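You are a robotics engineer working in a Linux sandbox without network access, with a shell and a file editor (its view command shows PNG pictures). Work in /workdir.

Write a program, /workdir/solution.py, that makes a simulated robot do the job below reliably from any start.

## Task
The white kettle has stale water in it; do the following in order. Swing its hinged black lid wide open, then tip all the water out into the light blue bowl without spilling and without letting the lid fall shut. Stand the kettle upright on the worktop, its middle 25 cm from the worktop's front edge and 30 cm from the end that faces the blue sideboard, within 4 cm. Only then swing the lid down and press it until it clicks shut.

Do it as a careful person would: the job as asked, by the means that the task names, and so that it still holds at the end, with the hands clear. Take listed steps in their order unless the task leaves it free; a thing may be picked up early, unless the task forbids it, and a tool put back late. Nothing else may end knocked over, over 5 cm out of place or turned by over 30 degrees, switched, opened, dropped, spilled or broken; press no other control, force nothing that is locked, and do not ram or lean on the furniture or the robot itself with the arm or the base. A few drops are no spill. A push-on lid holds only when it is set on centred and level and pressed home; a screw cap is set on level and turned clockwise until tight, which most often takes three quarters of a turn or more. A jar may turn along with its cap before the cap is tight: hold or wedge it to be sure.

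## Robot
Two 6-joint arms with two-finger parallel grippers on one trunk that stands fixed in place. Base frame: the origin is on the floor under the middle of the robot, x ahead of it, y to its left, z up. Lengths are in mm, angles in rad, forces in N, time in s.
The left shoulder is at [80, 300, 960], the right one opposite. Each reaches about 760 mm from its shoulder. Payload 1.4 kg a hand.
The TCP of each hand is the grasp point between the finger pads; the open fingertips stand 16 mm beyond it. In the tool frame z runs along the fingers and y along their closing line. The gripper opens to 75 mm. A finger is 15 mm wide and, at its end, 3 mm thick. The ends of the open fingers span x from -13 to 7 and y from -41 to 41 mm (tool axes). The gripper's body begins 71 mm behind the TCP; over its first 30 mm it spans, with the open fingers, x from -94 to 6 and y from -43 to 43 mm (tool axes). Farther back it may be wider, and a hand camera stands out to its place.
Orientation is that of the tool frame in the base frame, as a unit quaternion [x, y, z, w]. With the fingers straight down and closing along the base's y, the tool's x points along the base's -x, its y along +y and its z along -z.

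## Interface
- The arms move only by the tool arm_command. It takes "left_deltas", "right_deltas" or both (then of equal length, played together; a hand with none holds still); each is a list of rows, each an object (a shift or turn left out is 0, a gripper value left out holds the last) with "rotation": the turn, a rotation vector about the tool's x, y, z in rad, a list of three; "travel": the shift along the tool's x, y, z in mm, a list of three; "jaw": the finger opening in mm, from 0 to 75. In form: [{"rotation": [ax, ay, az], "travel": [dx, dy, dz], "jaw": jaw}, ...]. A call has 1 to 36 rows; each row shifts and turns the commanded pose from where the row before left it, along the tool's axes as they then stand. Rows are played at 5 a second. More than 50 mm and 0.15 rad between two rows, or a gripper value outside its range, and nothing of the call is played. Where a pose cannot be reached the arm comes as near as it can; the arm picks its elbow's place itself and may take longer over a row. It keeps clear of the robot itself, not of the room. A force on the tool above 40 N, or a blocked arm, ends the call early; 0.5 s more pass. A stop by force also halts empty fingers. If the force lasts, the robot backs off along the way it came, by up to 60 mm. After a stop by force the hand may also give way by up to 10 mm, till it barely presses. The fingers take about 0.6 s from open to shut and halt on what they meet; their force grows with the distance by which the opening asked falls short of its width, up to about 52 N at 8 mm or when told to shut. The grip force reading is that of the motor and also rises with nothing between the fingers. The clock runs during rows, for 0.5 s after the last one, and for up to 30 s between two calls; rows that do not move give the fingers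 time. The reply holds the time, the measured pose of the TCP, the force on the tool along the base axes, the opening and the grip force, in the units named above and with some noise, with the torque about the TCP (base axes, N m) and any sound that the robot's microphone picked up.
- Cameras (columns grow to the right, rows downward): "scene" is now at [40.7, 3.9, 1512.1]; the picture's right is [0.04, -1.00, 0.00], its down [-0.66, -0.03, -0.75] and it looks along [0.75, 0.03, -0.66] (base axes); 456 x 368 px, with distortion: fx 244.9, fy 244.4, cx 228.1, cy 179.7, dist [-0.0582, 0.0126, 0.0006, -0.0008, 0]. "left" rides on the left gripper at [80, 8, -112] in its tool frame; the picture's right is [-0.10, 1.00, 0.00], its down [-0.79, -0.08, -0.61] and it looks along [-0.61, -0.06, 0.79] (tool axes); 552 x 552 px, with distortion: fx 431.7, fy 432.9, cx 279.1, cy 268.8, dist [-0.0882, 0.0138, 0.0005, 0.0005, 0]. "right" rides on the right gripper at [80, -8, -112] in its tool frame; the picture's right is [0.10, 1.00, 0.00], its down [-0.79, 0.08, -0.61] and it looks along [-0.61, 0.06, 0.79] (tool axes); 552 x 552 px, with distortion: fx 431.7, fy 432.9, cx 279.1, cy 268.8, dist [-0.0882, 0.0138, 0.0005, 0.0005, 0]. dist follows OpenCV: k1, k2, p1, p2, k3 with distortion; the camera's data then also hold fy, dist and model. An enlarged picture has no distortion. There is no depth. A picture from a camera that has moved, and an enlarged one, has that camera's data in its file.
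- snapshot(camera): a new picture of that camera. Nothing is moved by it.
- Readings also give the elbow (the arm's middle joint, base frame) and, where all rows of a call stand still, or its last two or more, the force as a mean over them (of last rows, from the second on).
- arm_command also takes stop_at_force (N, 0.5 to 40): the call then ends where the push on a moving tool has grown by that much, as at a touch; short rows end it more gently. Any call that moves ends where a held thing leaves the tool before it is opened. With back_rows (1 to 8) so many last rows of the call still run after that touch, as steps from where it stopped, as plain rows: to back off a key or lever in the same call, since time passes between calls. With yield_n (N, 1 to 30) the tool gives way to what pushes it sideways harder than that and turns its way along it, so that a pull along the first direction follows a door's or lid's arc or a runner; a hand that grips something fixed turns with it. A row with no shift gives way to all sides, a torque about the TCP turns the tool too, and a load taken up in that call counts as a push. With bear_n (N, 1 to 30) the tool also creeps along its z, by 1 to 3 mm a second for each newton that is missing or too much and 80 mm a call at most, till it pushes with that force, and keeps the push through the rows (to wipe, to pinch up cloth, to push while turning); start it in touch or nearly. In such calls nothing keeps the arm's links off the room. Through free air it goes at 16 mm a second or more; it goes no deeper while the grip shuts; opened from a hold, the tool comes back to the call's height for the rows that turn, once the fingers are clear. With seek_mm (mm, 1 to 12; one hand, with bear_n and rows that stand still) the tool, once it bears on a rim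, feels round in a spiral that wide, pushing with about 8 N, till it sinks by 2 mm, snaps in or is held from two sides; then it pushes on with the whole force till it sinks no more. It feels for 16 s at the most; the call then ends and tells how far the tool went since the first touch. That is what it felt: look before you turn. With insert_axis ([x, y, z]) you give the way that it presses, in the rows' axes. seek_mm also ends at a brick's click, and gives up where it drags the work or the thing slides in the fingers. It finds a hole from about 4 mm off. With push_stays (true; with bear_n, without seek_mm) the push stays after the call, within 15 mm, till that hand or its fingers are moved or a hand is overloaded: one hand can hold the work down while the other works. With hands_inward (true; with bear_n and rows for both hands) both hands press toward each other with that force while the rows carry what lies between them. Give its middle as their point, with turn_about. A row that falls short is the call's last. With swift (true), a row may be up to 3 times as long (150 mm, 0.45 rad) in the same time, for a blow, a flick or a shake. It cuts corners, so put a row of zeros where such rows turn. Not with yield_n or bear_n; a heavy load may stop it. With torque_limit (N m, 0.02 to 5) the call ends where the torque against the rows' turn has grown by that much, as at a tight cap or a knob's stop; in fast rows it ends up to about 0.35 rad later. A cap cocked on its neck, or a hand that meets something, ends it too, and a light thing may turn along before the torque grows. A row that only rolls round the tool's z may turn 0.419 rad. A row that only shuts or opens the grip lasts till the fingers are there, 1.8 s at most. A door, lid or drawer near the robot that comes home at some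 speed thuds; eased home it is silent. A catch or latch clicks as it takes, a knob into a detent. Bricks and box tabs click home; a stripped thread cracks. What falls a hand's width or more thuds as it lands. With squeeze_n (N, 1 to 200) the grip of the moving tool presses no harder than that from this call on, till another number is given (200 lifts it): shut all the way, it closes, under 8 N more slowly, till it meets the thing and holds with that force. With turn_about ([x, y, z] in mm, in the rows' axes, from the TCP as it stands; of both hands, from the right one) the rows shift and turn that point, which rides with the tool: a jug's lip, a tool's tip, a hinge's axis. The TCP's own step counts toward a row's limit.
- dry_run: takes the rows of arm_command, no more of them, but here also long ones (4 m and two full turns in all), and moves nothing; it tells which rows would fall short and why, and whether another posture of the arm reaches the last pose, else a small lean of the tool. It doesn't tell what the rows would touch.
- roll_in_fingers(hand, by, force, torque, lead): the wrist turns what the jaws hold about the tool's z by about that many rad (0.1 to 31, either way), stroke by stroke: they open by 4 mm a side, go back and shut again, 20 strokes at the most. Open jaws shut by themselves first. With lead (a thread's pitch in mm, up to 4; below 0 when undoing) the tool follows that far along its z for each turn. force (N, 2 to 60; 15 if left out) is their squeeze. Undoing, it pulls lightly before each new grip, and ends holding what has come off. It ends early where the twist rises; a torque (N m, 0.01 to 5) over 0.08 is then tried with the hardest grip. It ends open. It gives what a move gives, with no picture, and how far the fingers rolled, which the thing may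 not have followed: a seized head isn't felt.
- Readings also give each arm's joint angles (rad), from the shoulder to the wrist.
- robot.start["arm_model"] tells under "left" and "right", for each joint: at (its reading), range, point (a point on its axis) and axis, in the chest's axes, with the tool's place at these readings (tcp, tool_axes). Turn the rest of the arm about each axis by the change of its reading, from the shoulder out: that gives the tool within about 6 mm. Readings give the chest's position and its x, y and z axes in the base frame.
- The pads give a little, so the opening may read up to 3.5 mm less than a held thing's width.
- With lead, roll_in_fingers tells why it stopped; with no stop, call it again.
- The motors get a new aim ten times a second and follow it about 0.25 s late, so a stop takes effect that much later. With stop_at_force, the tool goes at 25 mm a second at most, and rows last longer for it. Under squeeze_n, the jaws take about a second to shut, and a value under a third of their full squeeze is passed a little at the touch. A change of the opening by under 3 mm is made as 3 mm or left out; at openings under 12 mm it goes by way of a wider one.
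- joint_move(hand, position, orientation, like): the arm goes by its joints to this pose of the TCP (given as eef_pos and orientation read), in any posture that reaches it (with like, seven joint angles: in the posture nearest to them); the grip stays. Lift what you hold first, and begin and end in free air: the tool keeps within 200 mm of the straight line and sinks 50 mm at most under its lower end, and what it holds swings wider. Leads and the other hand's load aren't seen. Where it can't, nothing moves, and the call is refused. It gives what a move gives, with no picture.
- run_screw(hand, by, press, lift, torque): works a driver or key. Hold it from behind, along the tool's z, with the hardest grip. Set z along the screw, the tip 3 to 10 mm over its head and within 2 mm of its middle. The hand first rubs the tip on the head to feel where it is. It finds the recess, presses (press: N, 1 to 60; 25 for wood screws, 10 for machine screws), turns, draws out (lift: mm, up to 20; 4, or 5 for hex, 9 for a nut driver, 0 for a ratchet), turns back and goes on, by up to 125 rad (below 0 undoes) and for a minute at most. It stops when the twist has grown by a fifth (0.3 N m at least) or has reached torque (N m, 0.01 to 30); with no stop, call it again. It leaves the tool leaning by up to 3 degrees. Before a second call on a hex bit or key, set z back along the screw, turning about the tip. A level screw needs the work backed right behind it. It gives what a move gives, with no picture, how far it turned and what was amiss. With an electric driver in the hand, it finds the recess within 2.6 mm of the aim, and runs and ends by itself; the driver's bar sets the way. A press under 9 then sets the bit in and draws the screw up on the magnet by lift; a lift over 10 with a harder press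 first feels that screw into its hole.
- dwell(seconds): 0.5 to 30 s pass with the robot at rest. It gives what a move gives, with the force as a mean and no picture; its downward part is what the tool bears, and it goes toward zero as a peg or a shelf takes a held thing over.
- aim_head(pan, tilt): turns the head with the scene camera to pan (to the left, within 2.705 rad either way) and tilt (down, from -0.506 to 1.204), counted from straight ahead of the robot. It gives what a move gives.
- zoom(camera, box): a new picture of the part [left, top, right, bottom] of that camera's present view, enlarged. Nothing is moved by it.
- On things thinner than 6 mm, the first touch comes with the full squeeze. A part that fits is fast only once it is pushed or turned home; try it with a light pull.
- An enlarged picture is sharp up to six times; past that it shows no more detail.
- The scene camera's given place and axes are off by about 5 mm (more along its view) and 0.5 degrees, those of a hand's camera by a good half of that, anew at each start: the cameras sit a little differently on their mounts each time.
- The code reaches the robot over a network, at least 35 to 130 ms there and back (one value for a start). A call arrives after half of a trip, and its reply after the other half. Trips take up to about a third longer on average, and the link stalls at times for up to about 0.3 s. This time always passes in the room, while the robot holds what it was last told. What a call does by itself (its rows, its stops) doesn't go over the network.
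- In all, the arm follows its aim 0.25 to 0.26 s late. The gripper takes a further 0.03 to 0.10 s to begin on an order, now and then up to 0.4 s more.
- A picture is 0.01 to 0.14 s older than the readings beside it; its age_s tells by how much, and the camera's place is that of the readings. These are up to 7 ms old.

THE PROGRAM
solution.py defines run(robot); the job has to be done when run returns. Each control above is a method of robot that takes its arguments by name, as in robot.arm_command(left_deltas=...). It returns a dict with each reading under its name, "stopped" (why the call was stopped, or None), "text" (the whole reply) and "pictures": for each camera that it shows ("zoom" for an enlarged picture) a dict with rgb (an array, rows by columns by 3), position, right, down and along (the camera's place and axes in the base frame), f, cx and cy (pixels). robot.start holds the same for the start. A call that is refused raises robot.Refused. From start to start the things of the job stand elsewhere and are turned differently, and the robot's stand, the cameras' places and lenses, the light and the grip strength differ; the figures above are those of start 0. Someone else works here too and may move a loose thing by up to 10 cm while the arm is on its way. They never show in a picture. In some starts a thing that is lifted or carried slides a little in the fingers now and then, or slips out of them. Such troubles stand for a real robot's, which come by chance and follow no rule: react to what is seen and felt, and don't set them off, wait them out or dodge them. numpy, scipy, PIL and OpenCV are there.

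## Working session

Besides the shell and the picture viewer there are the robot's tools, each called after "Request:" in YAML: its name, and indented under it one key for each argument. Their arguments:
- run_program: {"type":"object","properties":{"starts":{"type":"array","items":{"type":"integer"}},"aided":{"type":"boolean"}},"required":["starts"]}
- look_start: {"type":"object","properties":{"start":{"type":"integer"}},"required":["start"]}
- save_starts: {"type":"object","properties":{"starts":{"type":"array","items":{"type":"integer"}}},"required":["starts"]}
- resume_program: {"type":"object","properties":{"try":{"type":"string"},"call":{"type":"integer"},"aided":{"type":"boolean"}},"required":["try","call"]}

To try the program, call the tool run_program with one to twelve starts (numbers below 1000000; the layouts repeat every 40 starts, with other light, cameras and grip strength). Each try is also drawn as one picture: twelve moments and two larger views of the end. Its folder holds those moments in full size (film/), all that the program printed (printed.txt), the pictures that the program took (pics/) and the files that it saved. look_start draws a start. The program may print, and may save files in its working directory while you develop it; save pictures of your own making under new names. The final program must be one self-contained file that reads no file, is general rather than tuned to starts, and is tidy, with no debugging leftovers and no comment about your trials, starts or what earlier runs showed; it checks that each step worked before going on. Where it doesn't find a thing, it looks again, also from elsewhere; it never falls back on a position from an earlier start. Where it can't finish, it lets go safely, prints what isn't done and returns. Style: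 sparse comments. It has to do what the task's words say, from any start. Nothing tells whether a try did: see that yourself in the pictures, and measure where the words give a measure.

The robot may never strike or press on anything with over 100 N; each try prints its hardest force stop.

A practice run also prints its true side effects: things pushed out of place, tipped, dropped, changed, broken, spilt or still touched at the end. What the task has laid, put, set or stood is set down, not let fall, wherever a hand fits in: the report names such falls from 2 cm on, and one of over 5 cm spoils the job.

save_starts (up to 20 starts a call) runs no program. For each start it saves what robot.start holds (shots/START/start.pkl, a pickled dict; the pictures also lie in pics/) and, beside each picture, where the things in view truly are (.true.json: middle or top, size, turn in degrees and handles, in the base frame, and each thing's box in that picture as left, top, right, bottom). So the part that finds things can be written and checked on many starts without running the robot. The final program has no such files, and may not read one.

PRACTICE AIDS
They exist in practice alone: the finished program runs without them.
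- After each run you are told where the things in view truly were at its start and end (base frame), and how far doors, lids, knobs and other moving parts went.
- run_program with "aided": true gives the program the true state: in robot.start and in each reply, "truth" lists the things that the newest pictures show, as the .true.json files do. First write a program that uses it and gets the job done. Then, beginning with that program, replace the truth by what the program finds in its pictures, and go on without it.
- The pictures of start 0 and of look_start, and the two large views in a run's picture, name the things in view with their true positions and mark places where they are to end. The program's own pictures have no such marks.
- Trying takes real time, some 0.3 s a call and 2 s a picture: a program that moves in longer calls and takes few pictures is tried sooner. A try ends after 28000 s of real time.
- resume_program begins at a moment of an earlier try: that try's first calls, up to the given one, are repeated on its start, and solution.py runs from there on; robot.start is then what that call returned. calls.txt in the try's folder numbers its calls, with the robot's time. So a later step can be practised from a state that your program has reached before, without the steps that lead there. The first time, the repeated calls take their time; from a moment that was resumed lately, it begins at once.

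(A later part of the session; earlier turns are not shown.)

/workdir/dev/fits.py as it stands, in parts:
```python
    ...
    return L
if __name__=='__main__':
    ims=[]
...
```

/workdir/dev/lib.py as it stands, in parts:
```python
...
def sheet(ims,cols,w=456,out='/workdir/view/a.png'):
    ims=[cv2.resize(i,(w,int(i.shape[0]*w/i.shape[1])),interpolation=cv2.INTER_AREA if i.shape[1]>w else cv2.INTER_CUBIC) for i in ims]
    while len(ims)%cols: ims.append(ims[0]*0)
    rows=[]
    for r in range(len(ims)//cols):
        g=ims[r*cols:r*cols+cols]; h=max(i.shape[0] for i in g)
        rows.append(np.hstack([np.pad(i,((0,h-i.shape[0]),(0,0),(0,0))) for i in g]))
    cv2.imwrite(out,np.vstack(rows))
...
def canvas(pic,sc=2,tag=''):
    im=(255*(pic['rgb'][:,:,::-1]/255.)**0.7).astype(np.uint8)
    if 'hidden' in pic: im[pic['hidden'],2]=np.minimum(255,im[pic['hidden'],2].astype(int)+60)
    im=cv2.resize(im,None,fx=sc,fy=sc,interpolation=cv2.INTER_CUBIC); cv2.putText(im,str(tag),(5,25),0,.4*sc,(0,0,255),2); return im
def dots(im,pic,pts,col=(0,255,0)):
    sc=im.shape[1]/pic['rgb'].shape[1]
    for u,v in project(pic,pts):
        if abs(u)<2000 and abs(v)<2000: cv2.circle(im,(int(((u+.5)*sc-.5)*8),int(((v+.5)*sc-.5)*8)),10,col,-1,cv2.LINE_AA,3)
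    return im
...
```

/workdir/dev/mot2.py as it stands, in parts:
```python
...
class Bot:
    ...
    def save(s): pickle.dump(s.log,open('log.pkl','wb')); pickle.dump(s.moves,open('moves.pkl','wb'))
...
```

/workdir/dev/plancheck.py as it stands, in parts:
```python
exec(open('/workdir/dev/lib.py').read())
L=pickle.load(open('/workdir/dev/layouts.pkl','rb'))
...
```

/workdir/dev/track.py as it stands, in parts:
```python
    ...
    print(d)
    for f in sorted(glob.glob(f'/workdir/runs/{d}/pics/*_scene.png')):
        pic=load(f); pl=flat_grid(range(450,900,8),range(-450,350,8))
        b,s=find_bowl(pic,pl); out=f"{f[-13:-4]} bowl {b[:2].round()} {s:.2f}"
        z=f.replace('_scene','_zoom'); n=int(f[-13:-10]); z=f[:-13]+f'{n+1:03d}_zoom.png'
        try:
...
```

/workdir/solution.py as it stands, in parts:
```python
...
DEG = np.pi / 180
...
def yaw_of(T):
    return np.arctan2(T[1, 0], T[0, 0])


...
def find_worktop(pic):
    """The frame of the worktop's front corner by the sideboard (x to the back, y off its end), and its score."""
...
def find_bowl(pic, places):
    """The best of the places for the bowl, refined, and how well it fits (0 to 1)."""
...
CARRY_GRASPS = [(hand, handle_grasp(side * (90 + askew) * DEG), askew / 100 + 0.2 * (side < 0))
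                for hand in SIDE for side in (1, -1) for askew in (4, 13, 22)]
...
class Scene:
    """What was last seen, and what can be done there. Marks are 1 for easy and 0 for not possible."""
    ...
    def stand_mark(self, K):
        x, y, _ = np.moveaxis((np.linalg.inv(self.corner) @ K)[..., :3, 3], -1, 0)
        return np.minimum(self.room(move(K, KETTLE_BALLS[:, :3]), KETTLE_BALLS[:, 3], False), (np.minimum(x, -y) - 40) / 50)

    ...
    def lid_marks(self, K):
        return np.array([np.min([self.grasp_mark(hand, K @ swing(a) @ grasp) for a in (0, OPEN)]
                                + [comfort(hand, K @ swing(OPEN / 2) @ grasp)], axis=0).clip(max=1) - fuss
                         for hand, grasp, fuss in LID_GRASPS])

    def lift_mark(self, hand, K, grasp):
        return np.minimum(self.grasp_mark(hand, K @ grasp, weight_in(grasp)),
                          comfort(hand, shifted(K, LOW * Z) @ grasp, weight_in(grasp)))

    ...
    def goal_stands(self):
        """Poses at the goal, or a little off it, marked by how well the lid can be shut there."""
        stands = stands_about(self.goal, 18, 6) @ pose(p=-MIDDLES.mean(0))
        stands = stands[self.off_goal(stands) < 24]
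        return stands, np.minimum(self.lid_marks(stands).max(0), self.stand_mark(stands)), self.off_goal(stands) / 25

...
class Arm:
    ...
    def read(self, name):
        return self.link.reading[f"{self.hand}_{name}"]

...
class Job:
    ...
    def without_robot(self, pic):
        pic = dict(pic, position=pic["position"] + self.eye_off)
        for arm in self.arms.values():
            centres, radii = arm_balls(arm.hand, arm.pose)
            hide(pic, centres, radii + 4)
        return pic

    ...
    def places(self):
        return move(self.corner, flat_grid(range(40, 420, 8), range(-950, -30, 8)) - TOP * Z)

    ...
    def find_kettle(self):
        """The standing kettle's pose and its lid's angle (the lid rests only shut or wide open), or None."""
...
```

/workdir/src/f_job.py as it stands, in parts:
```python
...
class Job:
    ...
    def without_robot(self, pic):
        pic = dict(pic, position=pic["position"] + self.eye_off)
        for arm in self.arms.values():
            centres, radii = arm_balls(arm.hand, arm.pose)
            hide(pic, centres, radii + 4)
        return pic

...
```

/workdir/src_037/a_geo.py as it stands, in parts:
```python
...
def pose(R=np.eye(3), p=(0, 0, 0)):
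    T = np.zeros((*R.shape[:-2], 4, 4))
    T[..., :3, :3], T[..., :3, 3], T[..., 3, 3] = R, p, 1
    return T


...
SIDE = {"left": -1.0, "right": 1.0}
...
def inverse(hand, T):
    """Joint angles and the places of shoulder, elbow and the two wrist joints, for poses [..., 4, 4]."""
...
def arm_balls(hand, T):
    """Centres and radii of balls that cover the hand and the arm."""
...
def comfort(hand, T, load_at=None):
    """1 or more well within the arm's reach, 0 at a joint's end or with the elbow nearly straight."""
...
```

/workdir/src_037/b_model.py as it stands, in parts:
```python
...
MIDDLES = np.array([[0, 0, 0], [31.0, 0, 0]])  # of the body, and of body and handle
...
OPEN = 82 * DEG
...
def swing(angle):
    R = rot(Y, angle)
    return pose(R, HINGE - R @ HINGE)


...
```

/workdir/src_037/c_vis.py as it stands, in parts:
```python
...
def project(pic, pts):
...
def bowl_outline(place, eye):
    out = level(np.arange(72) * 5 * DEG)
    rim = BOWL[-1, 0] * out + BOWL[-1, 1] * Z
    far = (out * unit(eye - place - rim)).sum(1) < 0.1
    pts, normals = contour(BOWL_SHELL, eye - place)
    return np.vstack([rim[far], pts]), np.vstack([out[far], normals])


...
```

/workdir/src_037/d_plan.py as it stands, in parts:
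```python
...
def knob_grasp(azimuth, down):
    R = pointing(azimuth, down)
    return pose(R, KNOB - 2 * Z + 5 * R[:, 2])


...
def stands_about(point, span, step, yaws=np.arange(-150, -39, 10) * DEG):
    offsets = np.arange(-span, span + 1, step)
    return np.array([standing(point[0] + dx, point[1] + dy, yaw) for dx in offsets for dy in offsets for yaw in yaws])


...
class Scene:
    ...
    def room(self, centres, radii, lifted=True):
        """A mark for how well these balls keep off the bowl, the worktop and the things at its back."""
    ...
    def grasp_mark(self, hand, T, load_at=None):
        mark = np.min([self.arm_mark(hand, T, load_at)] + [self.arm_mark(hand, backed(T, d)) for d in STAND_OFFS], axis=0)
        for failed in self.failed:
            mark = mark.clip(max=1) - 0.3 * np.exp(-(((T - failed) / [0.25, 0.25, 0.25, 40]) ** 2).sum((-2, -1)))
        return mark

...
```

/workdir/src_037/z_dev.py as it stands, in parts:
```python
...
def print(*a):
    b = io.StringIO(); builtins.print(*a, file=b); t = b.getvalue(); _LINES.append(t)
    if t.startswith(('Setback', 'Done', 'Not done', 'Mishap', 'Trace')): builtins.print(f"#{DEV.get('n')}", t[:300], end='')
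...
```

Request:
run_program:
  starts: [4023,4024,4025,4026,4027,4028,4029,4031,4032,4033,4034,4035]
  aided: false

```text
start 4023: the program ran to its end; ended at 341 s after 313 calls; force stops 0; side effects: none; picture: runs/038_start4023/film.png
truly, at the start (base frame, mm): kettle lid middle [541.0, 183.0, 1109.0], turned to -0.0 degrees (shut 0.0, open 82.0); kettle middle [548.0, 156.0, 1008.0], turned -75.0 degrees; bowl middle [666.0, -234.0, 951.0], turned -86.0 degrees; left sink counter worktop top [738.0, -27.0, 910.0], turned -90.0 degrees; kettle switch middle [461.0, 107.0, 932.0], turned to -0.0 degrees (shut 0.0, open 14.0)
truly, at the end (base frame, mm): kettle lid middle [692.0, 59.0, 1109.0], turned to -0.0 degrees (shut 0.0, open 82.0); kettle middle [677.0, 35.0, 1008.0], turned -120.0 degrees; bowl middle [666.0, -234.0, 951.0], turned -86.0 degrees; left sink counter worktop top [738.0, -27.0, 910.0], turned -90.0 degrees
truly, parts that move: kettle lid turns from 0 (shut) to 82 (open) degrees: -0 at the start, -0 to 82 on the way, -0 at the end; kettle switch turns from 0 (shut) to 14 (open) degrees: -0 at the start, -0 to -0 on the way, 0 at the end; spray bottle trigger turns from 0 (shut) to 20 (open) degrees: -0 at the start, -0 to -0 on the way, -0 at the end; tap spout turns from 0 (shut) to 60 (open) degrees: 0 at the start, 0 to 0 on the way, 0 at the end
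Done: the kettle is empty, stands on its place, and its lid has clicked shut.

start 4024: the program ran to its end; ended at 433 s after 353 calls; force stops 0; side effects: none; picture: runs/038_start4024/film.png
truly, at the start (base frame, mm): kettle lid middle [500.0, 13.0, 1109.0], turned to -0.0 degrees (shut 0.0, open 82.0); kettle middle [521.0, 31.0, 1008.0], turned 43.0 degrees; bowl middle [551.0, -278.0, 951.0], turned 176.0 degrees
truly, at the end (base frame, mm): kettle lid middle [685.0, 107.0, 1109.0], turned to -0.0 degrees (shut 0.0, open 82.0); kettle middle [675.0, 80.0, 1008.0], turned -108.0 degrees; bowl middle [551.0, -278.0, 951.0], turned 176.0 degrees; left sink counter worktop top [738.0, 23.0, 910.0], turned -90.0 degrees
truly, parts that move: kettle lid turns from 0 (shut) to 82 (open) degrees: -0 at the start, -0 to 82 on the way, -0 at the end; spray bottle trigger turns from 0 (shut) to 20 (open) degrees: -0 at the start, -0 to -0 on the way, -0 at the end; kettle switch turns from 0 (shut) to 14 (open) degrees: 0 at the start, 0 to 0 on the way, -0 at the end; tap spout turns from 0 (shut) to 60 (open) degrees: 0 at the start, 0 to 0 on the way, 0 at the end
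Done: the kettle is empty, stands on its place, and its lid has clicked shut.

start 4025: the program ran to its end; ended at 392 s after 344 calls; force stops 0; side effects: none; picture: runs/038_start4025/film.png
truly, at the start (base frame, mm): kettle lid middle [700.0, 165.0, 1109.0], turned to -0.0 degrees (shut 0.0, open 82.0); kettle middle [672.0, 165.0, 1008.0], turned -178.0 degrees; bowl middle [722.0, -153.0, 951.0], turned -134.0 degrees; kettle switch middle [645.0, 261.0, 932.0], turned to -0.0 degrees (shut 0.0, open 14.0); sink counter cupboard door middle [527.0, 178.0, 515.0], turned to 0.0 degrees (shut 0.0, open 94.0)
truly, at the end (base frame, mm): kettle lid middle [731.0, 212.0, 1109.0], turned to -0.0 degrees (shut 0.0, open 82.0); kettle middle [721.0, 186.0, 1008.0], turned -109.0 degrees; bowl middle [722.0, -153.0, 951.0], turned -134.0 degrees
truly, parts that move: kettle lid turns from 0 (shut) to 82 (open) degrees: -0 at the start, -0 to 82 on the way, -0 at the end; kettle switch turns from 0 (shut) to 14 (open) degrees: -0 at the start, -0 to -0 on the way, 0 at the end; sink counter cupboard door turns from 0 (shut) to 94 (open) degrees: 0 at the start, 0 to 0 on the way, 0 at the end; spray bottle trigger turns from 0 (shut) to 20 (open) degrees: -0 at the start, -0 to -0 on the way, -0 at the end; tap spout turns from 0 (shut) to 60 (open) degrees: 0 at the start, 0 to 0 on the way, 0 at the end
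Done: the kettle is empty, stands on its place, and its lid has clicked shut.

start 4026: the program ran to its end; ended at 471 s after 366 calls; force stops 0; side effects: none; picture: runs/038_start4026/film.png
truly, at the start (base frame, mm): kettle lid middle [561.0, 151.0, 1109.0], turned to -0.0 degrees (shut 0.0, open 82.0); kettle middle [544.0, 174.0, 1008.0], turned 126.0 degrees; bowl middle [594.0, -155.0, 951.0], turned 124.0 degrees; left sink counter worktop top [738.0, 73.0, 910.0], turned -90.0 degrees; kettle switch middle [608.0, 251.0, 932.0], turned to -0.0 degrees (shut 0.0, open 14.0); sink counter cupboard door middle [477.0, 128.0, 515.0], turned to 0.0 degrees (shut 0.0, open 94.0)
truly, at the end (base frame, mm): kettle lid middle [681.0, 164.0, 1109.0], turned to -0.0 degrees (shut 0.0, open 82.0); kettle middle [667.0, 140.0, 1008.0], turned -119.0 degrees; bowl middle [594.0, -155.0, 951.0], turned 124.0 degrees
truly, parts that move: kettle lid turns from 0 (shut) to 82 (open) degrees: -0 at the start, -0 to 82 on the way, -0 at the end; kettle switch turns from 0 (shut) to 14 (open) degrees: -0 at the start, -0 to -0 on the way, 0 at the end; sink counter cupboard door turns from 0 (shut) to 94 (open) degrees: 0 at the start, 0 to 0 on the way, 0 at the end; spray bottle trigger turns from 0 (shut) to 20 (open) degrees: -0 at the start, -0 to -0 on the way, -0 at the end; tap spout turns from 0 (shut) to 60 (open) degrees: 0 at the start, 0 to 0 on the way, 0 at the end
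Done: the kettle is empty, stands on its place, and its lid has clicked shut.

start 4027: the program ran to its end; ended at 472 s after 393 calls; force stops 0; side effects: none; picture: runs/038_start4027/film.png
truly, at the start (base frame, mm): kettle lid middle [570.0, -31.0, 1109.0], turned to -0.0 degrees (shut 0.0, open 82.0); kettle middle [578.0, -4.0, 1008.0], turned 75.0 degrees; bowl middle [762.0, -255.0, 951.0], turned 75.0 degrees
truly, at the end (base frame, mm): kettle lid middle [723.0, 119.0, 1109.0], turned to -0.0 degrees (shut 0.0, open 82.0); kettle middle [709.0, 95.0, 1008.0], turned -119.0 degrees; bowl middle [762.0, -255.0, 951.0], turned 75.0 degrees
truly, parts that move: kettle lid turns from 0 (shut) to 82 (open) degrees: -0 at the start, -0 to 82 on the way, -0 at the end; spray bottle trigger turns from 0 (shut) to 20 (open) degrees: -0 at the start, -0 to -0 on the way, -0 at the end; kettle switch turns from 0 (shut) to 14 (open) degrees: 0 at the start, 0 to 0 on the way, 0 at the end; tap spout turns from 0 (shut) to 60 (open) degrees: 0 at the start, 0 to 0 on the way, 0 at the end
Done: the kettle is empty, stands on its place, and its lid has clicked shut.

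start 4028: the program ran to its end; ended at 369 s after 336 calls; force stops 0; side effects: none; picture: runs/038_start4028/film.png
truly, at the start (base frame, mm): kettle lid middle [649.0, 199.0, 1109.0], turned to -0.0 degrees (shut 0.0, open 82.0); kettle middle [656.0, 172.0, 1008.0], turned -73.0 degrees; bowl middle [687.0, -232.0, 951.0], turned 159.0 degrees; left sink counter worktop top [788.0, 73.0, 910.0], turned -90.0 degrees; kettle switch middle [571.0, 121.0, 932.0], turned to -0.0 degrees (shut 0.0, open 14.0); sink counter cupboard door middle [527.0, 128.0, 515.0], turned to 0.0 degrees (shut 0.0, open 94.0)
truly, at the end (base frame, mm): kettle lid middle [735.0, 159.0, 1109.0], turned to -0.0 degrees (shut 0.0, open 82.0); kettle middle [725.0, 133.0, 1008.0], turned -111.0 degrees; bowl middle [687.0, -232.0, 951.0], turned 159.0 degrees; left sink counter worktop top [788.0, 73.0, 910.0], turned -90.0 degrees
truly, parts that move: kettle lid turns from 0 (shut) to 82 (open) degrees: -0 at the start, -0 to 82 on the way, -0 at the end; kettle switch turns from 0 (shut) to 14 (open) degrees: -0 at the start, -0 to -0 on the way, 0 at the end; sink counter cupboard door turns from 0 (shut) to 94 (open) degrees: 0 at the start, 0 to 0 on the way, 0 at the end; spray bottle trigger turns from 0 (shut) to 20 (open) degrees: -0 at the start, -0 to -0 on the way, -0 at the end; tap spout turns from 0 (shut) to 60 (open) degrees: 0 at the start, 0 to 0 on the way, 0 at the end; tap lever turns from 0 (shut) to 40 (open) degrees: -0 at the start, -0 to -0 on the way, -0 at the end
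Done: the kettle is empty, stands on its place, and its lid has clicked shut.

start 4029: the program ran to its end; ended at 362 s after 315 calls; force stops 0; side effects: none; picture: runs/038_start4029/film.png
truly, at the start (base frame, mm): kettle lid middle [526.0, 136.0, 1109.0], turned to -0.0 degrees (shut 0.0, open 82.0); kettle middle [554.0, 129.0, 1008.0], turned -13.0 degrees; bowl middle [636.0, -117.0, 951.0], turned -149.0 degrees; left sink counter worktop top [738.0, 73.0, 910.0], turned -90.0 degrees; kettle switch middle [554.0, 29.0, 932.0], turned to -0.0 degrees (shut 0.0, open 14.0); sink counter cupboard door middle [477.0, 128.0, 515.0], turned to 0.0 degrees (shut 0.0, open 94.0)
truly, at the end (base frame, mm): kettle lid middle [683.0, 160.0, 1109.0], turned to -0.0 degrees (shut 0.0, open 82.0); kettle middle [668.0, 136.0, 1008.0], turned -120.0 degrees; bowl middle [636.0, -117.0, 951.0], turned -149.0 degrees
truly, parts that move: kettle lid turns from 0 (shut) to 82 (open) degrees: -0 at the start, -0 to 82 on the way, -0 at the end; kettle switch turns from 0 (shut) to 14 (open) degrees: -0 at the start, -0 to -0 on the way, 0 at the end; sink counter cupboard door turns from 0 (shut) to 94 (open) degrees: 0 at the start, 0 to 0 on the way, 0 at the end; spray bottle trigger turns from 0 (shut) to 20 (open) degrees: -0 at the start, -0 to -0 on the way, -0 at the end; tap spout turns from 0 (shut) to 60 (open) degrees: 0 at the start, 0 to 0 on the way, 0 at the end
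Done: the kettle is empty, stands on its place, and its lid has clicked shut.

start 4031: the program ran to its end; ended at 372 s after 337 calls; force stops 0; side effects: none; picture: runs/038_start4031/film.png
truly, at the start (base frame, mm): kettle lid middle [640.0, 96.0, 1109.0], turned to -0.0 degrees (shut 0.0, open 82.0); kettle middle [648.0, 69.0, 1008.0], turned -72.0 degrees; bowl middle [582.0, -182.0, 951.0], turned -92.0 degrees; kettle switch middle [563.0, 17.0, 932.0], turned to -0.0 degrees (shut 0.0, open 14.0); sink counter cupboard door middle [527.0, 128.0, 515.0], turned to 0.0 degrees (shut 0.0, open 94.0)
truly, at the end (base frame, mm): kettle lid middle [717.0, 173.0, 1109.0], turned to -0.0 degrees (shut 0.0, open 82.0); kettle middle [709.0, 147.0, 1008.0], turned -107.0 degrees; bowl middle [582.0, -182.0, 951.0], turned -92.0 degrees
truly, parts that move: kettle lid turns from 0 (shut) to 82 (open) degrees: -0 at the start, -0 to 82 on the way, -0 at the end; kettle switch turns from 0 (shut) to 14 (open) degrees: -0 at the start, -0 to -0 on the way, 0 at the end; sink counter cupboard door turns from 0 (shut) to 94 (open) degrees: 0 at the start, 0 to 0 on the way, 0 at the end; spray bottle trigger turns from 0 (shut) to 20 (open) degrees: -0 at the start, -0 to -0 on the way, -0 at the end; tap spout turns from 0 (shut) to 60 (open) degrees: 0 at the start, 0 to 0 on the way, 0 at the end
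Done: the kettle is empty, stands on its place, and its lid has clicked shut.

start 4032: the program ran to its end; ended at 388 s after 334 calls; force stops 0; side effects: none; picture: runs/038_start4032/film.png
truly, at the start (base frame, mm): kettle lid middle [608.0, 101.0, 1109.0], turned to -0.0 degrees (shut 0.0, open 82.0); kettle middle [581.0, 94.0, 1008.0], turned -163.0 degrees; bowl middle [623.0, -221.0, 951.0], turned -98.0 degrees; left sink counter worktop top [788.0, 23.0, 910.0], turned -90.0 degrees; kettle switch middle [530.0, 179.0, 932.0], turned to -0.0 degrees (shut 0.0, open 14.0)
truly, at the end (base frame, mm): kettle lid middle [724.0, 119.0, 1109.0], turned to -0.0 degrees (shut 0.0, open 82.0); kettle middle [709.0, 95.0, 1008.0], turned -120.0 degrees; bowl middle [623.0, -221.0, 951.0], turned -98.0 degrees
truly, parts that move: kettle lid turns from 0 (shut) to 82 (open) degrees: -0 at the start, -0 to 82 on the way, -0 at the end; kettle switch turns from 0 (shut) to 14 (open) degrees: -0 at the start, -0 to -0 on the way, 0 at the end; spray bottle trigger turns from 0 (shut) to 20 (open) degrees: -0 at the start, -0 to -0 on the way, -0 at the end; tap spout turns from 0 (shut) to 60 (open) degrees: 0 at the start, 0 to 0 on the way, 0 at the end
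Done: the kettle is empty, stands on its place, and its lid has clicked shut.

start 4033: the program ran to its end; ended at 404 s after 336 calls; force stops 0; side effects: none; picture: runs/038_start4033/film.png
truly, at the start (base frame, mm): kettle lid middle [648.0, 95.0, 1109.0], turned to -0.0 degrees (shut 0.0, open 82.0); kettle middle [676.0, 99.0, 1008.0], turned 9.0 degrees; bowl middle [652.0, -195.0, 951.0], turned 52.0 degrees; sink counter cupboard door middle [527.0, 128.0, 515.0], turned to 0.0 degrees (shut 0.0, open 94.0); kettle switch middle [715.0, 7.0, 932.0], turned to -0.0 degrees (shut 0.0, open 14.0)
truly, at the end (base frame, mm): kettle lid middle [721.0, 167.0, 1109.0], turned to -0.0 degrees (shut 0.0, open 82.0); kettle middle [711.0, 141.0, 1008.0], turned -110.0 degrees; bowl middle [652.0, -195.0, 951.0], turned 52.0 degrees
truly, parts that move: kettle lid turns from 0 (shut) to 82 (open) degrees: -0 at the start, -0 to 82 on the way, -0 at the end; sink counter cupboard door turns from 0 (shut) to 94 (open) degrees: 0 at the start, 0 to 0 on the way, 0 at the end; kettle switch turns from 0 (shut) to 14 (open) degrees: -0 at the start, -0 to -0 on the way, 0 at the end; spray bottle trigger turns from 0 (shut) to 20 (open) degrees: -0 at the start, -0 to -0 on the way, -0 at the end; tap spout turns from 0 (shut) to 60 (open) degrees: 0 at the start, 0 to 0 on the way, 0 at the end
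Done: the kettle is empty, stands on its place, and its lid has clicked shut.

start 4034: the program ran to its end; ended at 311 s after 273 calls; force stops 0; side effects: none; picture: runs/038_start4034/film.png
truly, at the start (base frame, mm): kettle lid middle [637.0, 181.0, 1109.0], turned to -0.0 degrees (shut 0.0, open 82.0); kettle middle [609.0, 184.0, 1008.0], turned 174.0 degrees; bowl middle [589.0, -136.0, 951.0], turned -46.0 degrees; left sink counter worktop top [738.0, 73.0, 910.0], turned -90.0 degrees; kettle switch middle [594.0, 283.0, 932.0], turned to -0.0 degrees (shut 0.0, open 14.0); sink counter cupboard door middle [477.0, 128.0, 515.0], turned to 0.0 degrees (shut 0.0, open 94.0)
truly, at the end (base frame, mm): kettle lid middle [687.0, 171.0, 1109.0], turned to -0.0 degrees (shut 0.0, open 82.0); kettle middle [681.0, 143.0, 1008.0], turned -100.0 degrees; bowl middle [588.0, -130.0, 951.0], turned -44.0 degrees
truly, parts that move: kettle lid turns from 0 (shut) to 82 (open) degrees: -0 at the start, -0 to 82 on the way, -0 at the end; kettle switch turns from 0 (shut) to 14 (open) degrees: -0 at the start, -0 to -0 on the way, 0 at the end; sink counter cupboard door turns from 0 (shut) to 94 (open) degrees: 0 at the start, 0 to 0 on the way, 0 at the end; spray bottle trigger turns from 0 (shut) to 20 (open) degrees: -0 at the start, -0 to -0 on the way, -0 at the end; tap spout turns from 0 (shut) to 60 (open) degrees: 0 at the start, 0 to 0 on the way, 0 at the end
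Done: the kettle is empty, stands on its place, and its lid has clicked shut.

start 4035: the program ran to its end; ended at 332 s after 279 calls; force stops 0; side effects: none; picture: runs/038_start4035/film.png
truly, at the start (base frame, mm): kettle lid middle [621.0, 41.0, 1109.0], turned to -0.0 degrees (shut 0.0, open 82.0); kettle middle [644.0, 57.0, 1008.0], turned 36.0 degrees; bowl middle [766.0, -221.0, 951.0], turned -4.0 degrees
truly, at the end (base frame, mm): kettle lid middle [563.0, 53.0, 1166.0], turned to 81.8 degrees (shut 0.0, open 82.0); kettle middle [573.0, 72.0, 1008.0], turned -120.0 degrees; bowl middle [766.0, -221.0, 951.0], turned -4.0 degrees; left sink counter worktop top [788.0, 23.0, 910.0], turned -90.0 degrees
truly, parts that move: kettle lid turns from 0 (shut) to 82 (open) degrees: -0 at the start, -0 to 82 on the way, 81.8 at the end; spray bottle trigger turns from 0 (shut) to 20 (open) degrees: -0 at the start, -0 to -0 on the way, -0 at the end; kettle switch turns from 0 (shut) to 14 (open) degrees: 0 at the start, 0 to 0 on the way, 0 at the end; tap spout turns from 0 (shut) to 60 (open) degrees: 0 at the start, 0 to 0 on the way, 0 at the end
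Setback: no hand can carry the kettle from where it stands.
Setback: no hand can carry the kettle from where it stands.
Setback: no hand can carry the kettle from where it stands.
Setback: no hand can carry the kettle from where it stands.
Setback: no hand can carry the kettle from where it stands.
Setback: no hand can carry the kettle from where it stands.
Setback: no hand can carry the kettle from where it stands.
Setback: no hand can carry the kettle from where it stands.
Setback: no hand can carry the kettle from where it stands.
Setback: no hand can carry the kettle from where it stands.
Not done: standing the kettle on its place and shutting the lid.
```

View /workdir/runs/038_start4035/film.png

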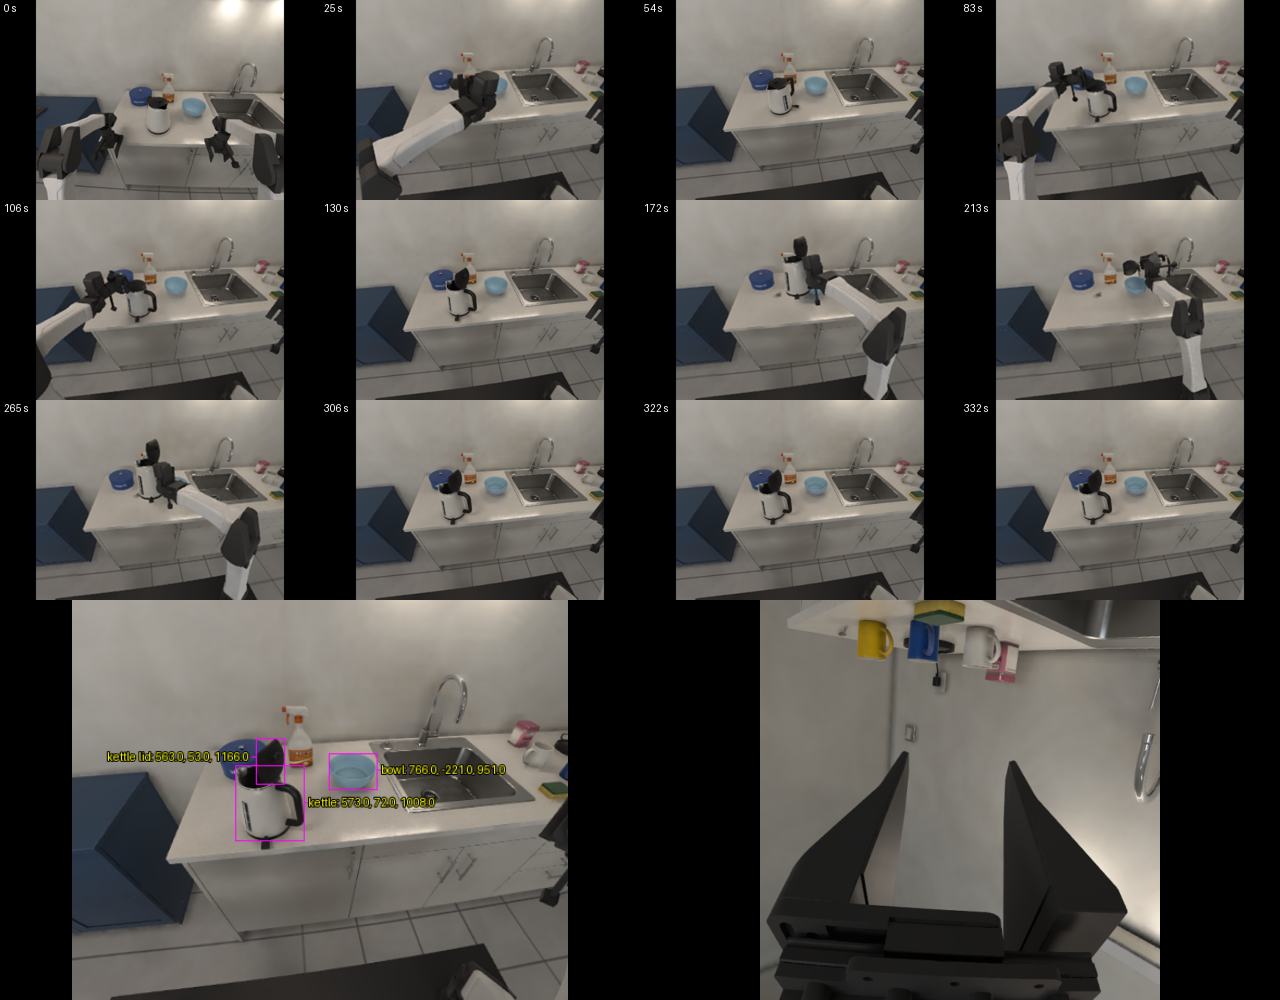

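```bash
cd /workdir; cp solution.py dev/solution_038.py; cat > dev/why.py <<'E'
import sys,glob,json,numpy as np
from PIL import Image
exec(open('/workdir/dev/lib.py').read())
def load(f):
    j=json.load(open(f[:-4]+'.json')); j={k:(np.array(v) if isinstance(v,list) else v) for k,v in j.items()}
    j['rgb']=np.array(Image.open(f).convert('RGB')); return j
def replay(d):
    job=Job.__new__(Job); job.eye_off=np.zeros(3); job.corner=None; job.arms={}; job.tried=[]; out=[]
    for f in sorted(glob.glob(f'/workdir/runs/{d}/pics/*_scene.png'))[1:]:
        n=int(f[-13:-10]); job.overview=job.without_robot(load(f))
        job.close_up=lambda *a: job.without_robot(load(f[:-13]+f'{n+1:03d}_zoom.png'))
        if job.corner is None: job.corner=find_worktop(job.overview)[0]
        k=job.find_kettle(); b=find_bowl(job.overview,job.places())[0]
        out.append(Scene(job.corner,b,*k,[]))
        print(n,'corner',job.corner[:3,3].round(),round(yaw_of(job.corner)/DEG,1),'goal',out[-1].goal.round(),'K',k[0][:2,3].round(),round(yaw_of(k[0])/DEG),'lid',round(k[1]/DEG),'bowl',b.round(),'eye',job.eye_off.round())
        if len(out)>7: break
    return out
if __name__=='__main__':
    sc=replay(sys.argv[1])[-1]
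    pickle.dump((sc.corner,sc.bowl,sc.kettle,sc.lid),open('/tmp/sc.pkl','wb'))
    stands,marks,costs=sc.goal_stands()
    print('lid',sc.lid_marks(stands).max(),'stand',sc.stand_mark(stands).max(),'marks',marks.max())
    for hand,grasp,fuss in CARRY_GRASPS:
        m=sc.lift_mark(hand,stands,grasp); print(hand,round(fuss,2),'start %.2f'%sc.lift_mark(hand,sc.kettle,grasp),'end %.2f both %.2f'%(m.max(),np.minimum(m,marks).max()))
E
python3 dev/why.py 038_start4035
```

```text
10 corner [492. 402. 910.] 0.5 goal [745. 104. 910.] K [635.  40.] 36 lid 0 bowl [ 787. -221.  910.] eye [ 8.  1. -6.]
32 corner [493. 401. 910.] 0.5 goal [746. 103. 910.] K [642.  54.] -46 lid 0 bowl [ 786. -220.  910.] eye [11.  1. -9.]
54 corner [493. 401. 910.] 0.5 goal [746. 103. 910.] K [620.  65.] -126 lid 0 bowl [ 787. -220.  910.] eye [10.  1. -8.]
75 corner [493. 402. 910.] 0.5 goal [745. 104. 910.] K [629.  62.] -128 lid 82 bowl [ 786. -220.  910.] eye [ 9.  1. -8.]
292 corner [493. 402. 910.] 0.5 goal [745. 104. 910.] K [605. 101.] -120 lid 82 bowl [ 786. -221.  910.] eye [ 9.  1. -7.]
294 corner [493. 402. 910.] 0.5 goal [745. 104. 910.] K [605. 101.] -120 lid 82 bowl [ 787. -221.  910.] eye [ 8.  1. -7.]
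296 corner [493. 402. 910.] 0.5 goal [745. 104. 910.] K [605. 101.] -120 lid 82 bowl [ 787. -221.  910.] eye [ 9.  1. -7.]
298 corner [493. 402. 910.] 0.5 goal [745. 104. 910.] K [605. 101.] -120 lid 82 bowl [ 787. -221.  910.] eye [ 9.  1. -7.]
lid 0.16292310400972493 stand 1.2677214911031778 marks 0.16292310400972493
left 0.04 start 1.33 end 0.78 both -0.05
left 0.13 start 1.58 end 0.82 both -0.05
left 0.22 start 1.73 end 0.87 both -0.05
left 0.24 start -7.53 end -6.41 both -6.41
left 0.33 start -7.49 end -6.64 both -6.64
left 0.42 start -7.42 end -6.32 both -6.32
right 0.04 start -0.01 end -1.14 both -1.14
right 0.13 start 1.51 end -1.14 both -1.14
right 0.22 start 1.73 end -1.14 both -1.14
right 0.24 start -6.28 end -4.55 both -4.55
right 0.33 start -6.06 end -3.13 both -3.13
right 0.42 start -5.74 end -1.14 both -1.14
```

```bash
cd /workdir && cat > /tmp/a.py <<'E'
exec(open('/workdir/dev/lib.py').read())
sc=Scene(*pickle.load(open('/tmp/sc.pkl','rb')),[])
yaws=np.arange(-180,-39,10)*DEG
print('yaw      ',(yaws/DEG).round())
S=stands_about(sc.goal-[10,-5,0],0,1,yaws)@pose(p=-MIDDLES.mean(0))
for hand,grasp,fuss in CARRY_GRASPS[:3]: print('carry',hand,np.round(sc.lift_mark(hand,S,grasp),1))
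for hand in SIDE:
  for askew in (-36,-24,-12,0,12,24,36,48):
    for down in (2,8,16):
        g=knob_grasp((90+askew)*DEG,down*DEG)
        m=np.min([sc.grasp_mark(hand,S@swing(a)@g) for a in (0,OPEN)]+[comfort(hand,S@swing(OPEN/2)@g)],axis=0)
        if m.max()>0: print(hand,askew,down,np.round(m.clip(-1.1,1),1))
g=knob_grasp(90*DEG,2*DEG)
for a in (0,OPEN/2,OPEN):
    T=S@swing(a)@g; print(a/DEG); print(inverse('left',T)[0][4:11]); print(sc.room(*arm_balls('left',T)).round(1))
E
python3 /tmp/a.py
```

```text
yaw       [-180. -170. -160. -150. -140. -130. -120. -110. -100.  -90.  -80.  -70.  -60.  -50.  -40.]
carry left [-2.5 -0.6  0.8  0.8  0.8  0.8  0.5 -0.7 -1.1 -1.1 -1.1 -1.1 -1.1 -1.1 -1.1]
carry left [-1.1  0.8  0.8  0.8  0.8  0.8  0.4 -1.1 -1.1 -1.1 -1.1 -1.1 -1.1 -1.1 -3.2]
carry left [ 0.9  0.9  0.9  0.9  0.9  0.9  0.1 -1.1 -1.1 -1.1 -1.1 -1.1 -1.2 -3.2 -4.4]
left 12 2 [-1.1 -1.1 -1.1 -1.1 -1.1 -1.1 -0.1  0.1 -0.6 -1.1 -1.1 -1.1 -1.1 -1.1 -1.1]
0.0
[[ 0.084  1.153  0.24   0.227  0.783 -0.035]
 [ 0.115  1.138  0.24   0.235  0.988 -0.023]
 [ 0.155  1.051  0.389  0.168  1.202 -0.013]
 [ 0.201  0.9    0.678  0.028  1.423 -0.005]
 [ 0.252  0.852  0.766 -0.012  1.648  0.003]
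 [ 0.304  0.854  0.762 -0.008  1.875  0.011]
 [ 0.355  0.909  0.66   0.042  2.1    0.02 ]]
[0.9 1.1 1.3 1.3 1.4 1.5 1.6 1.7 1.9 2.1 2.1 2.1 2.1 2.1 2.1]
41.0
[[ 0.167  1.066  0.24   0.299  0.888 -0.737]
 [ 0.216  0.988  0.38   0.232  1.111 -0.729]
 [ 0.268  0.917  0.519  0.162  1.338 -0.722]
 [ 0.321  0.949  0.457  0.191  1.565 -0.716]
 [ 0.371  1.063  0.24   0.294  1.79  -0.71 ]
 [ 0.415  1.076  0.24   0.284  2.008 -0.704]
 [ 0.452  1.092  0.24   0.271  2.22  -0.696]]
[1.4 1.7 1.9 1.9 1.9 1.9 2.  2.  2.  2.1 2.  1.9 1.9 1.8 1.8]
82.0
[[ 0.271  0.677  1.027 -0.128  1.004 -1.434]
 [ 0.336  0.696  0.997 -0.117  1.243 -1.433]
 [ 0.397  0.761  0.886 -0.071  1.479 -1.432]
 [ 0.449  0.894  0.648  0.034  1.706 -1.431]
 [ 0.492  1.114  0.24   0.222  1.922 -1.429]
 [ 0.522  1.136  0.24   0.2    2.128 -1.428]
 [ 0.542  1.159  0.24   0.178  2.322 -1.427]]
[1.8 2.2 2.5 2.8 2.8 2.7 2.6 2.4 2.2 2.1 1.9 1.7 1.6 1.4 1.1]
```

```bash
cd /workdir && python3 dev/why.py 038_start4034 | head -8; python3 - <<'E'
import glob,numpy as np
from PIL import Image,ImageDraw
fs=sorted(glob.glob('/workdir/runs/038_start4034/pics/*_zoom.png'))
print(len(fs))
W=Image.new('RGB',(8*230,5*186))
for i,f in enumerate(fs[:40]):
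    im=Image.open(f).convert('RGB').resize((230,186),Image.LANCZOS); ImageDraw.Draw(im).text((3,3),f[-12:-9],fill='red'); W.paste(im,((i%8)*230,(i//8)*186))
W.save('/workdir/view/z4034.png')
E
```

```text
10 corner [426. 452. 910.] -0.5 goal [673. 150. 910.] K [633. 178.] 174 lid 0 bowl [ 578. -138.  910.] eye [-9. -3.  8.]
32 corner [426. 452. 910.] -0.5 goal [673. 150. 910.] K [630. 174.] -102 lid 0 bowl [ 578. -138.  910.] eye [-9. -3.  7.]
54 corner [426. 452. 910.] -0.5 goal [674. 149. 910.] K [631. 175.] -102 lid 82 bowl [ 578. -138.  910.] eye [-8. -3.  7.]
287 corner [426. 452. 910.] -0.5 goal [674. 149. 910.] K [675. 172.] -100 lid 82 bowl [ 577. -132.  910.] eye [-8. -3.  7.]
305 corner [426. 452. 910.] -0.5 goal [673. 150. 910.] K [680. 171.] -101 lid 0 bowl [ 577. -132.  910.] eye [-9. -3.  7.]
lid 1.0 stand 1.2581578259104296 marks 1.0
left 0.04 start 0.78 end 0.78 both 0.78
left 0.13 start 0.82 end 0.82 both 0.82
33
```

View /workdir/view/z4034.png

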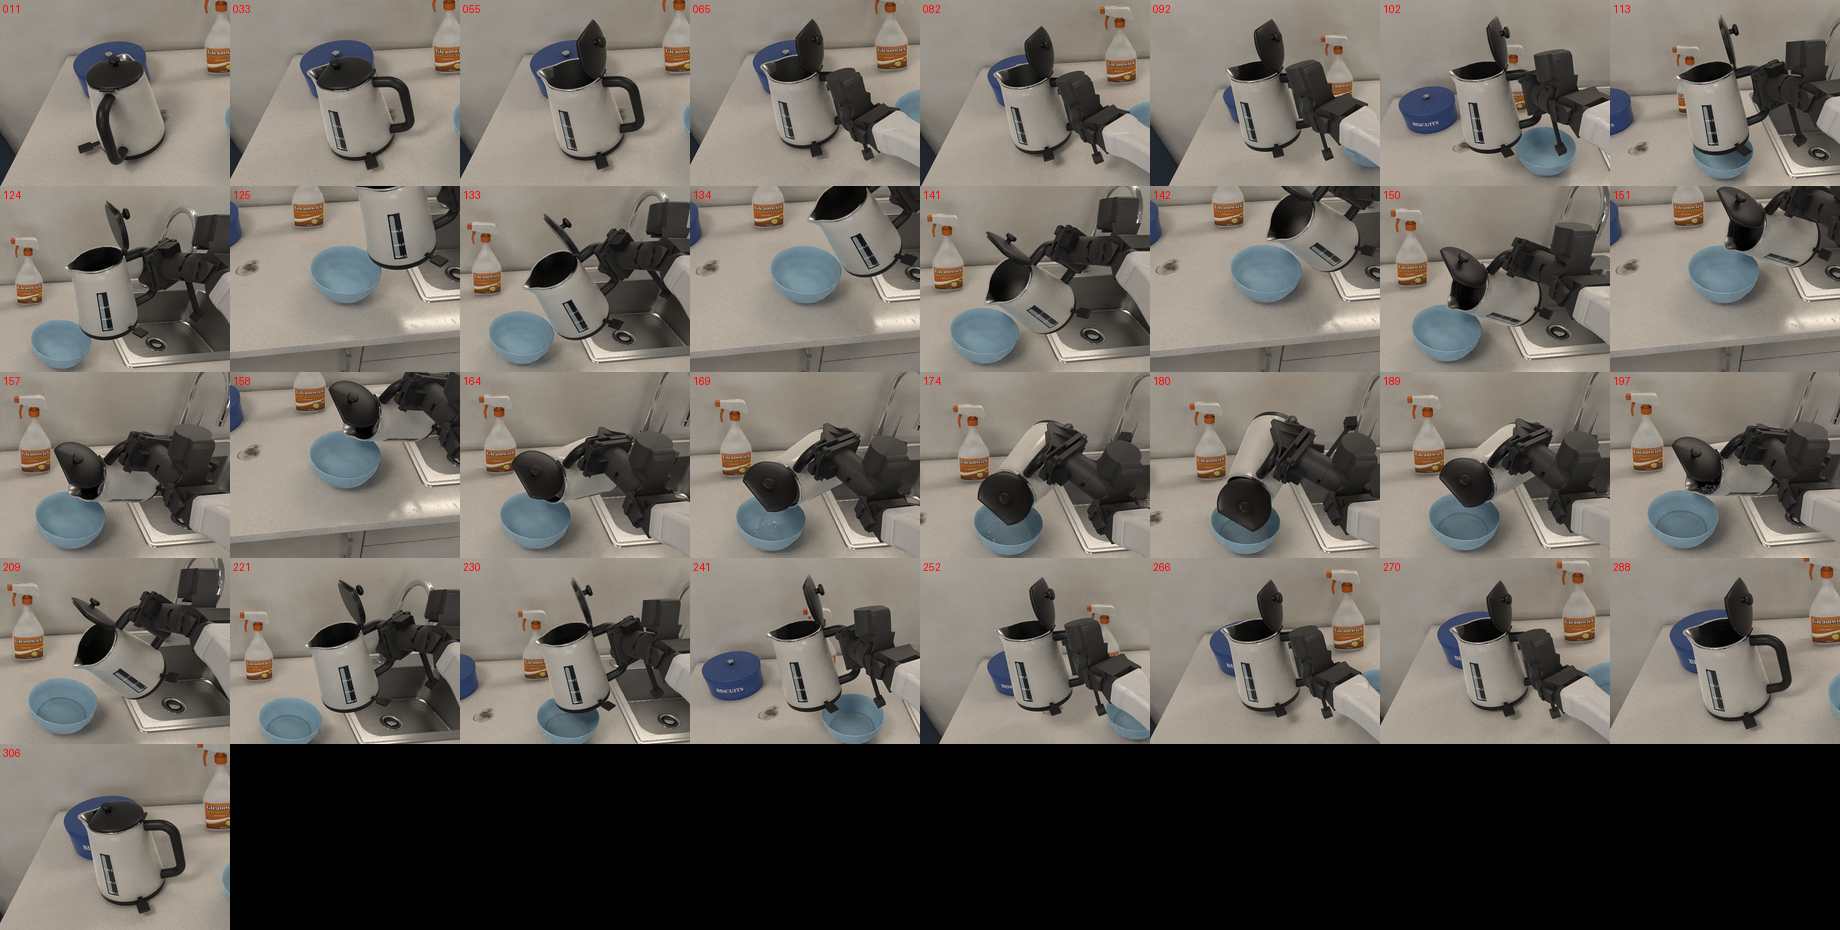

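```bash
cd /workdir && cat > /tmp/b.py <<'E'
import sys; sys.argv=['x']
__name__='m'
exec(open('/workdir/dev/why.py').read())
ims=[]
for f in sorted(glob.glob('/workdir/runs/038_start4034/pics/*_zoom.png')):
    pic=load(f); pic['position']=pic['position']+[-8,-3,7]
    b,s=find_bowl(pic,np.array([[578,-138,910.]]))
    print(f[-12:-9],b[:2],round(s,2))
    if s>0.15:
        p,n=bowl_outline(np.array([578,-138,910.]),pic['position']); im=dots(canvas(pic,3,''),pic,p+[578,-138,910.])
        uv=project(pic,p+[578,-138,910.])*3; c=uv.mean(0).astype(int); r=int(np.ptp(uv[:,0])*0.75)
        im=np.pad(im,((600,600),(600,600),(0,0)))[c[1]+600-r:c[1]+600+r,c[0]+600-r:c[0]+600+r]; im=cv2.resize(im,(300,300),interpolation=cv2.INTER_AREA); cv2.putText(im,f[-12:-9],(5,25),0,.8,(0,0,255),2); ims.append(im)
sheet(ims,6,300,'/workdir/view/b4034.png')
E
python3 /tmp/b.py
```

```text
011 [ 578. -140.] 0.32
033 [ 579. -139.] 0.42
055 [ 579. -139.] 0.42
065 [ 612. -168.] 0.11
082 [ 608. -178.] 0.09
092 [ 578. -139.] 0.37
102 [ 577. -139.] 0.84
113 [ 579. -139.] 0.67
124 [ 578. -140.] 0.83
125 [ 578. -139.] 0.87
133 [ 577. -139.] 0.89
134 [ 578. -139.] 0.89
141 [ 577. -139.] 0.9
142 [ 577. -139.] 0.89
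150 [ 576. -134.] 0.8
151 [ 576. -134.] 0.8
157 [ 576. -134.] 0.82
158 [ 576. -134.] 0.8
164 [ 576. -134.] 0.8
169 [ 576. -134.] 0.77
174 [ 577. -134.] 0.76
180 [ 576. -134.] 0.74
189 [ 576. -134.] 0.79
197 [ 576. -134.] 0.88
209 [ 576. -134.] 0.91
221 [ 575. -133.] 0.85
230 [ 577. -134.] 0.71
241 [ 576. -133.] 0.77
252 [ 577. -134.] 0.54
266 [ 580. -144.] 0.08
270 [ 620. -180.] 0.1
288 [ 577. -133.] 0.54
306 [ 576. -133.] 0.47
```

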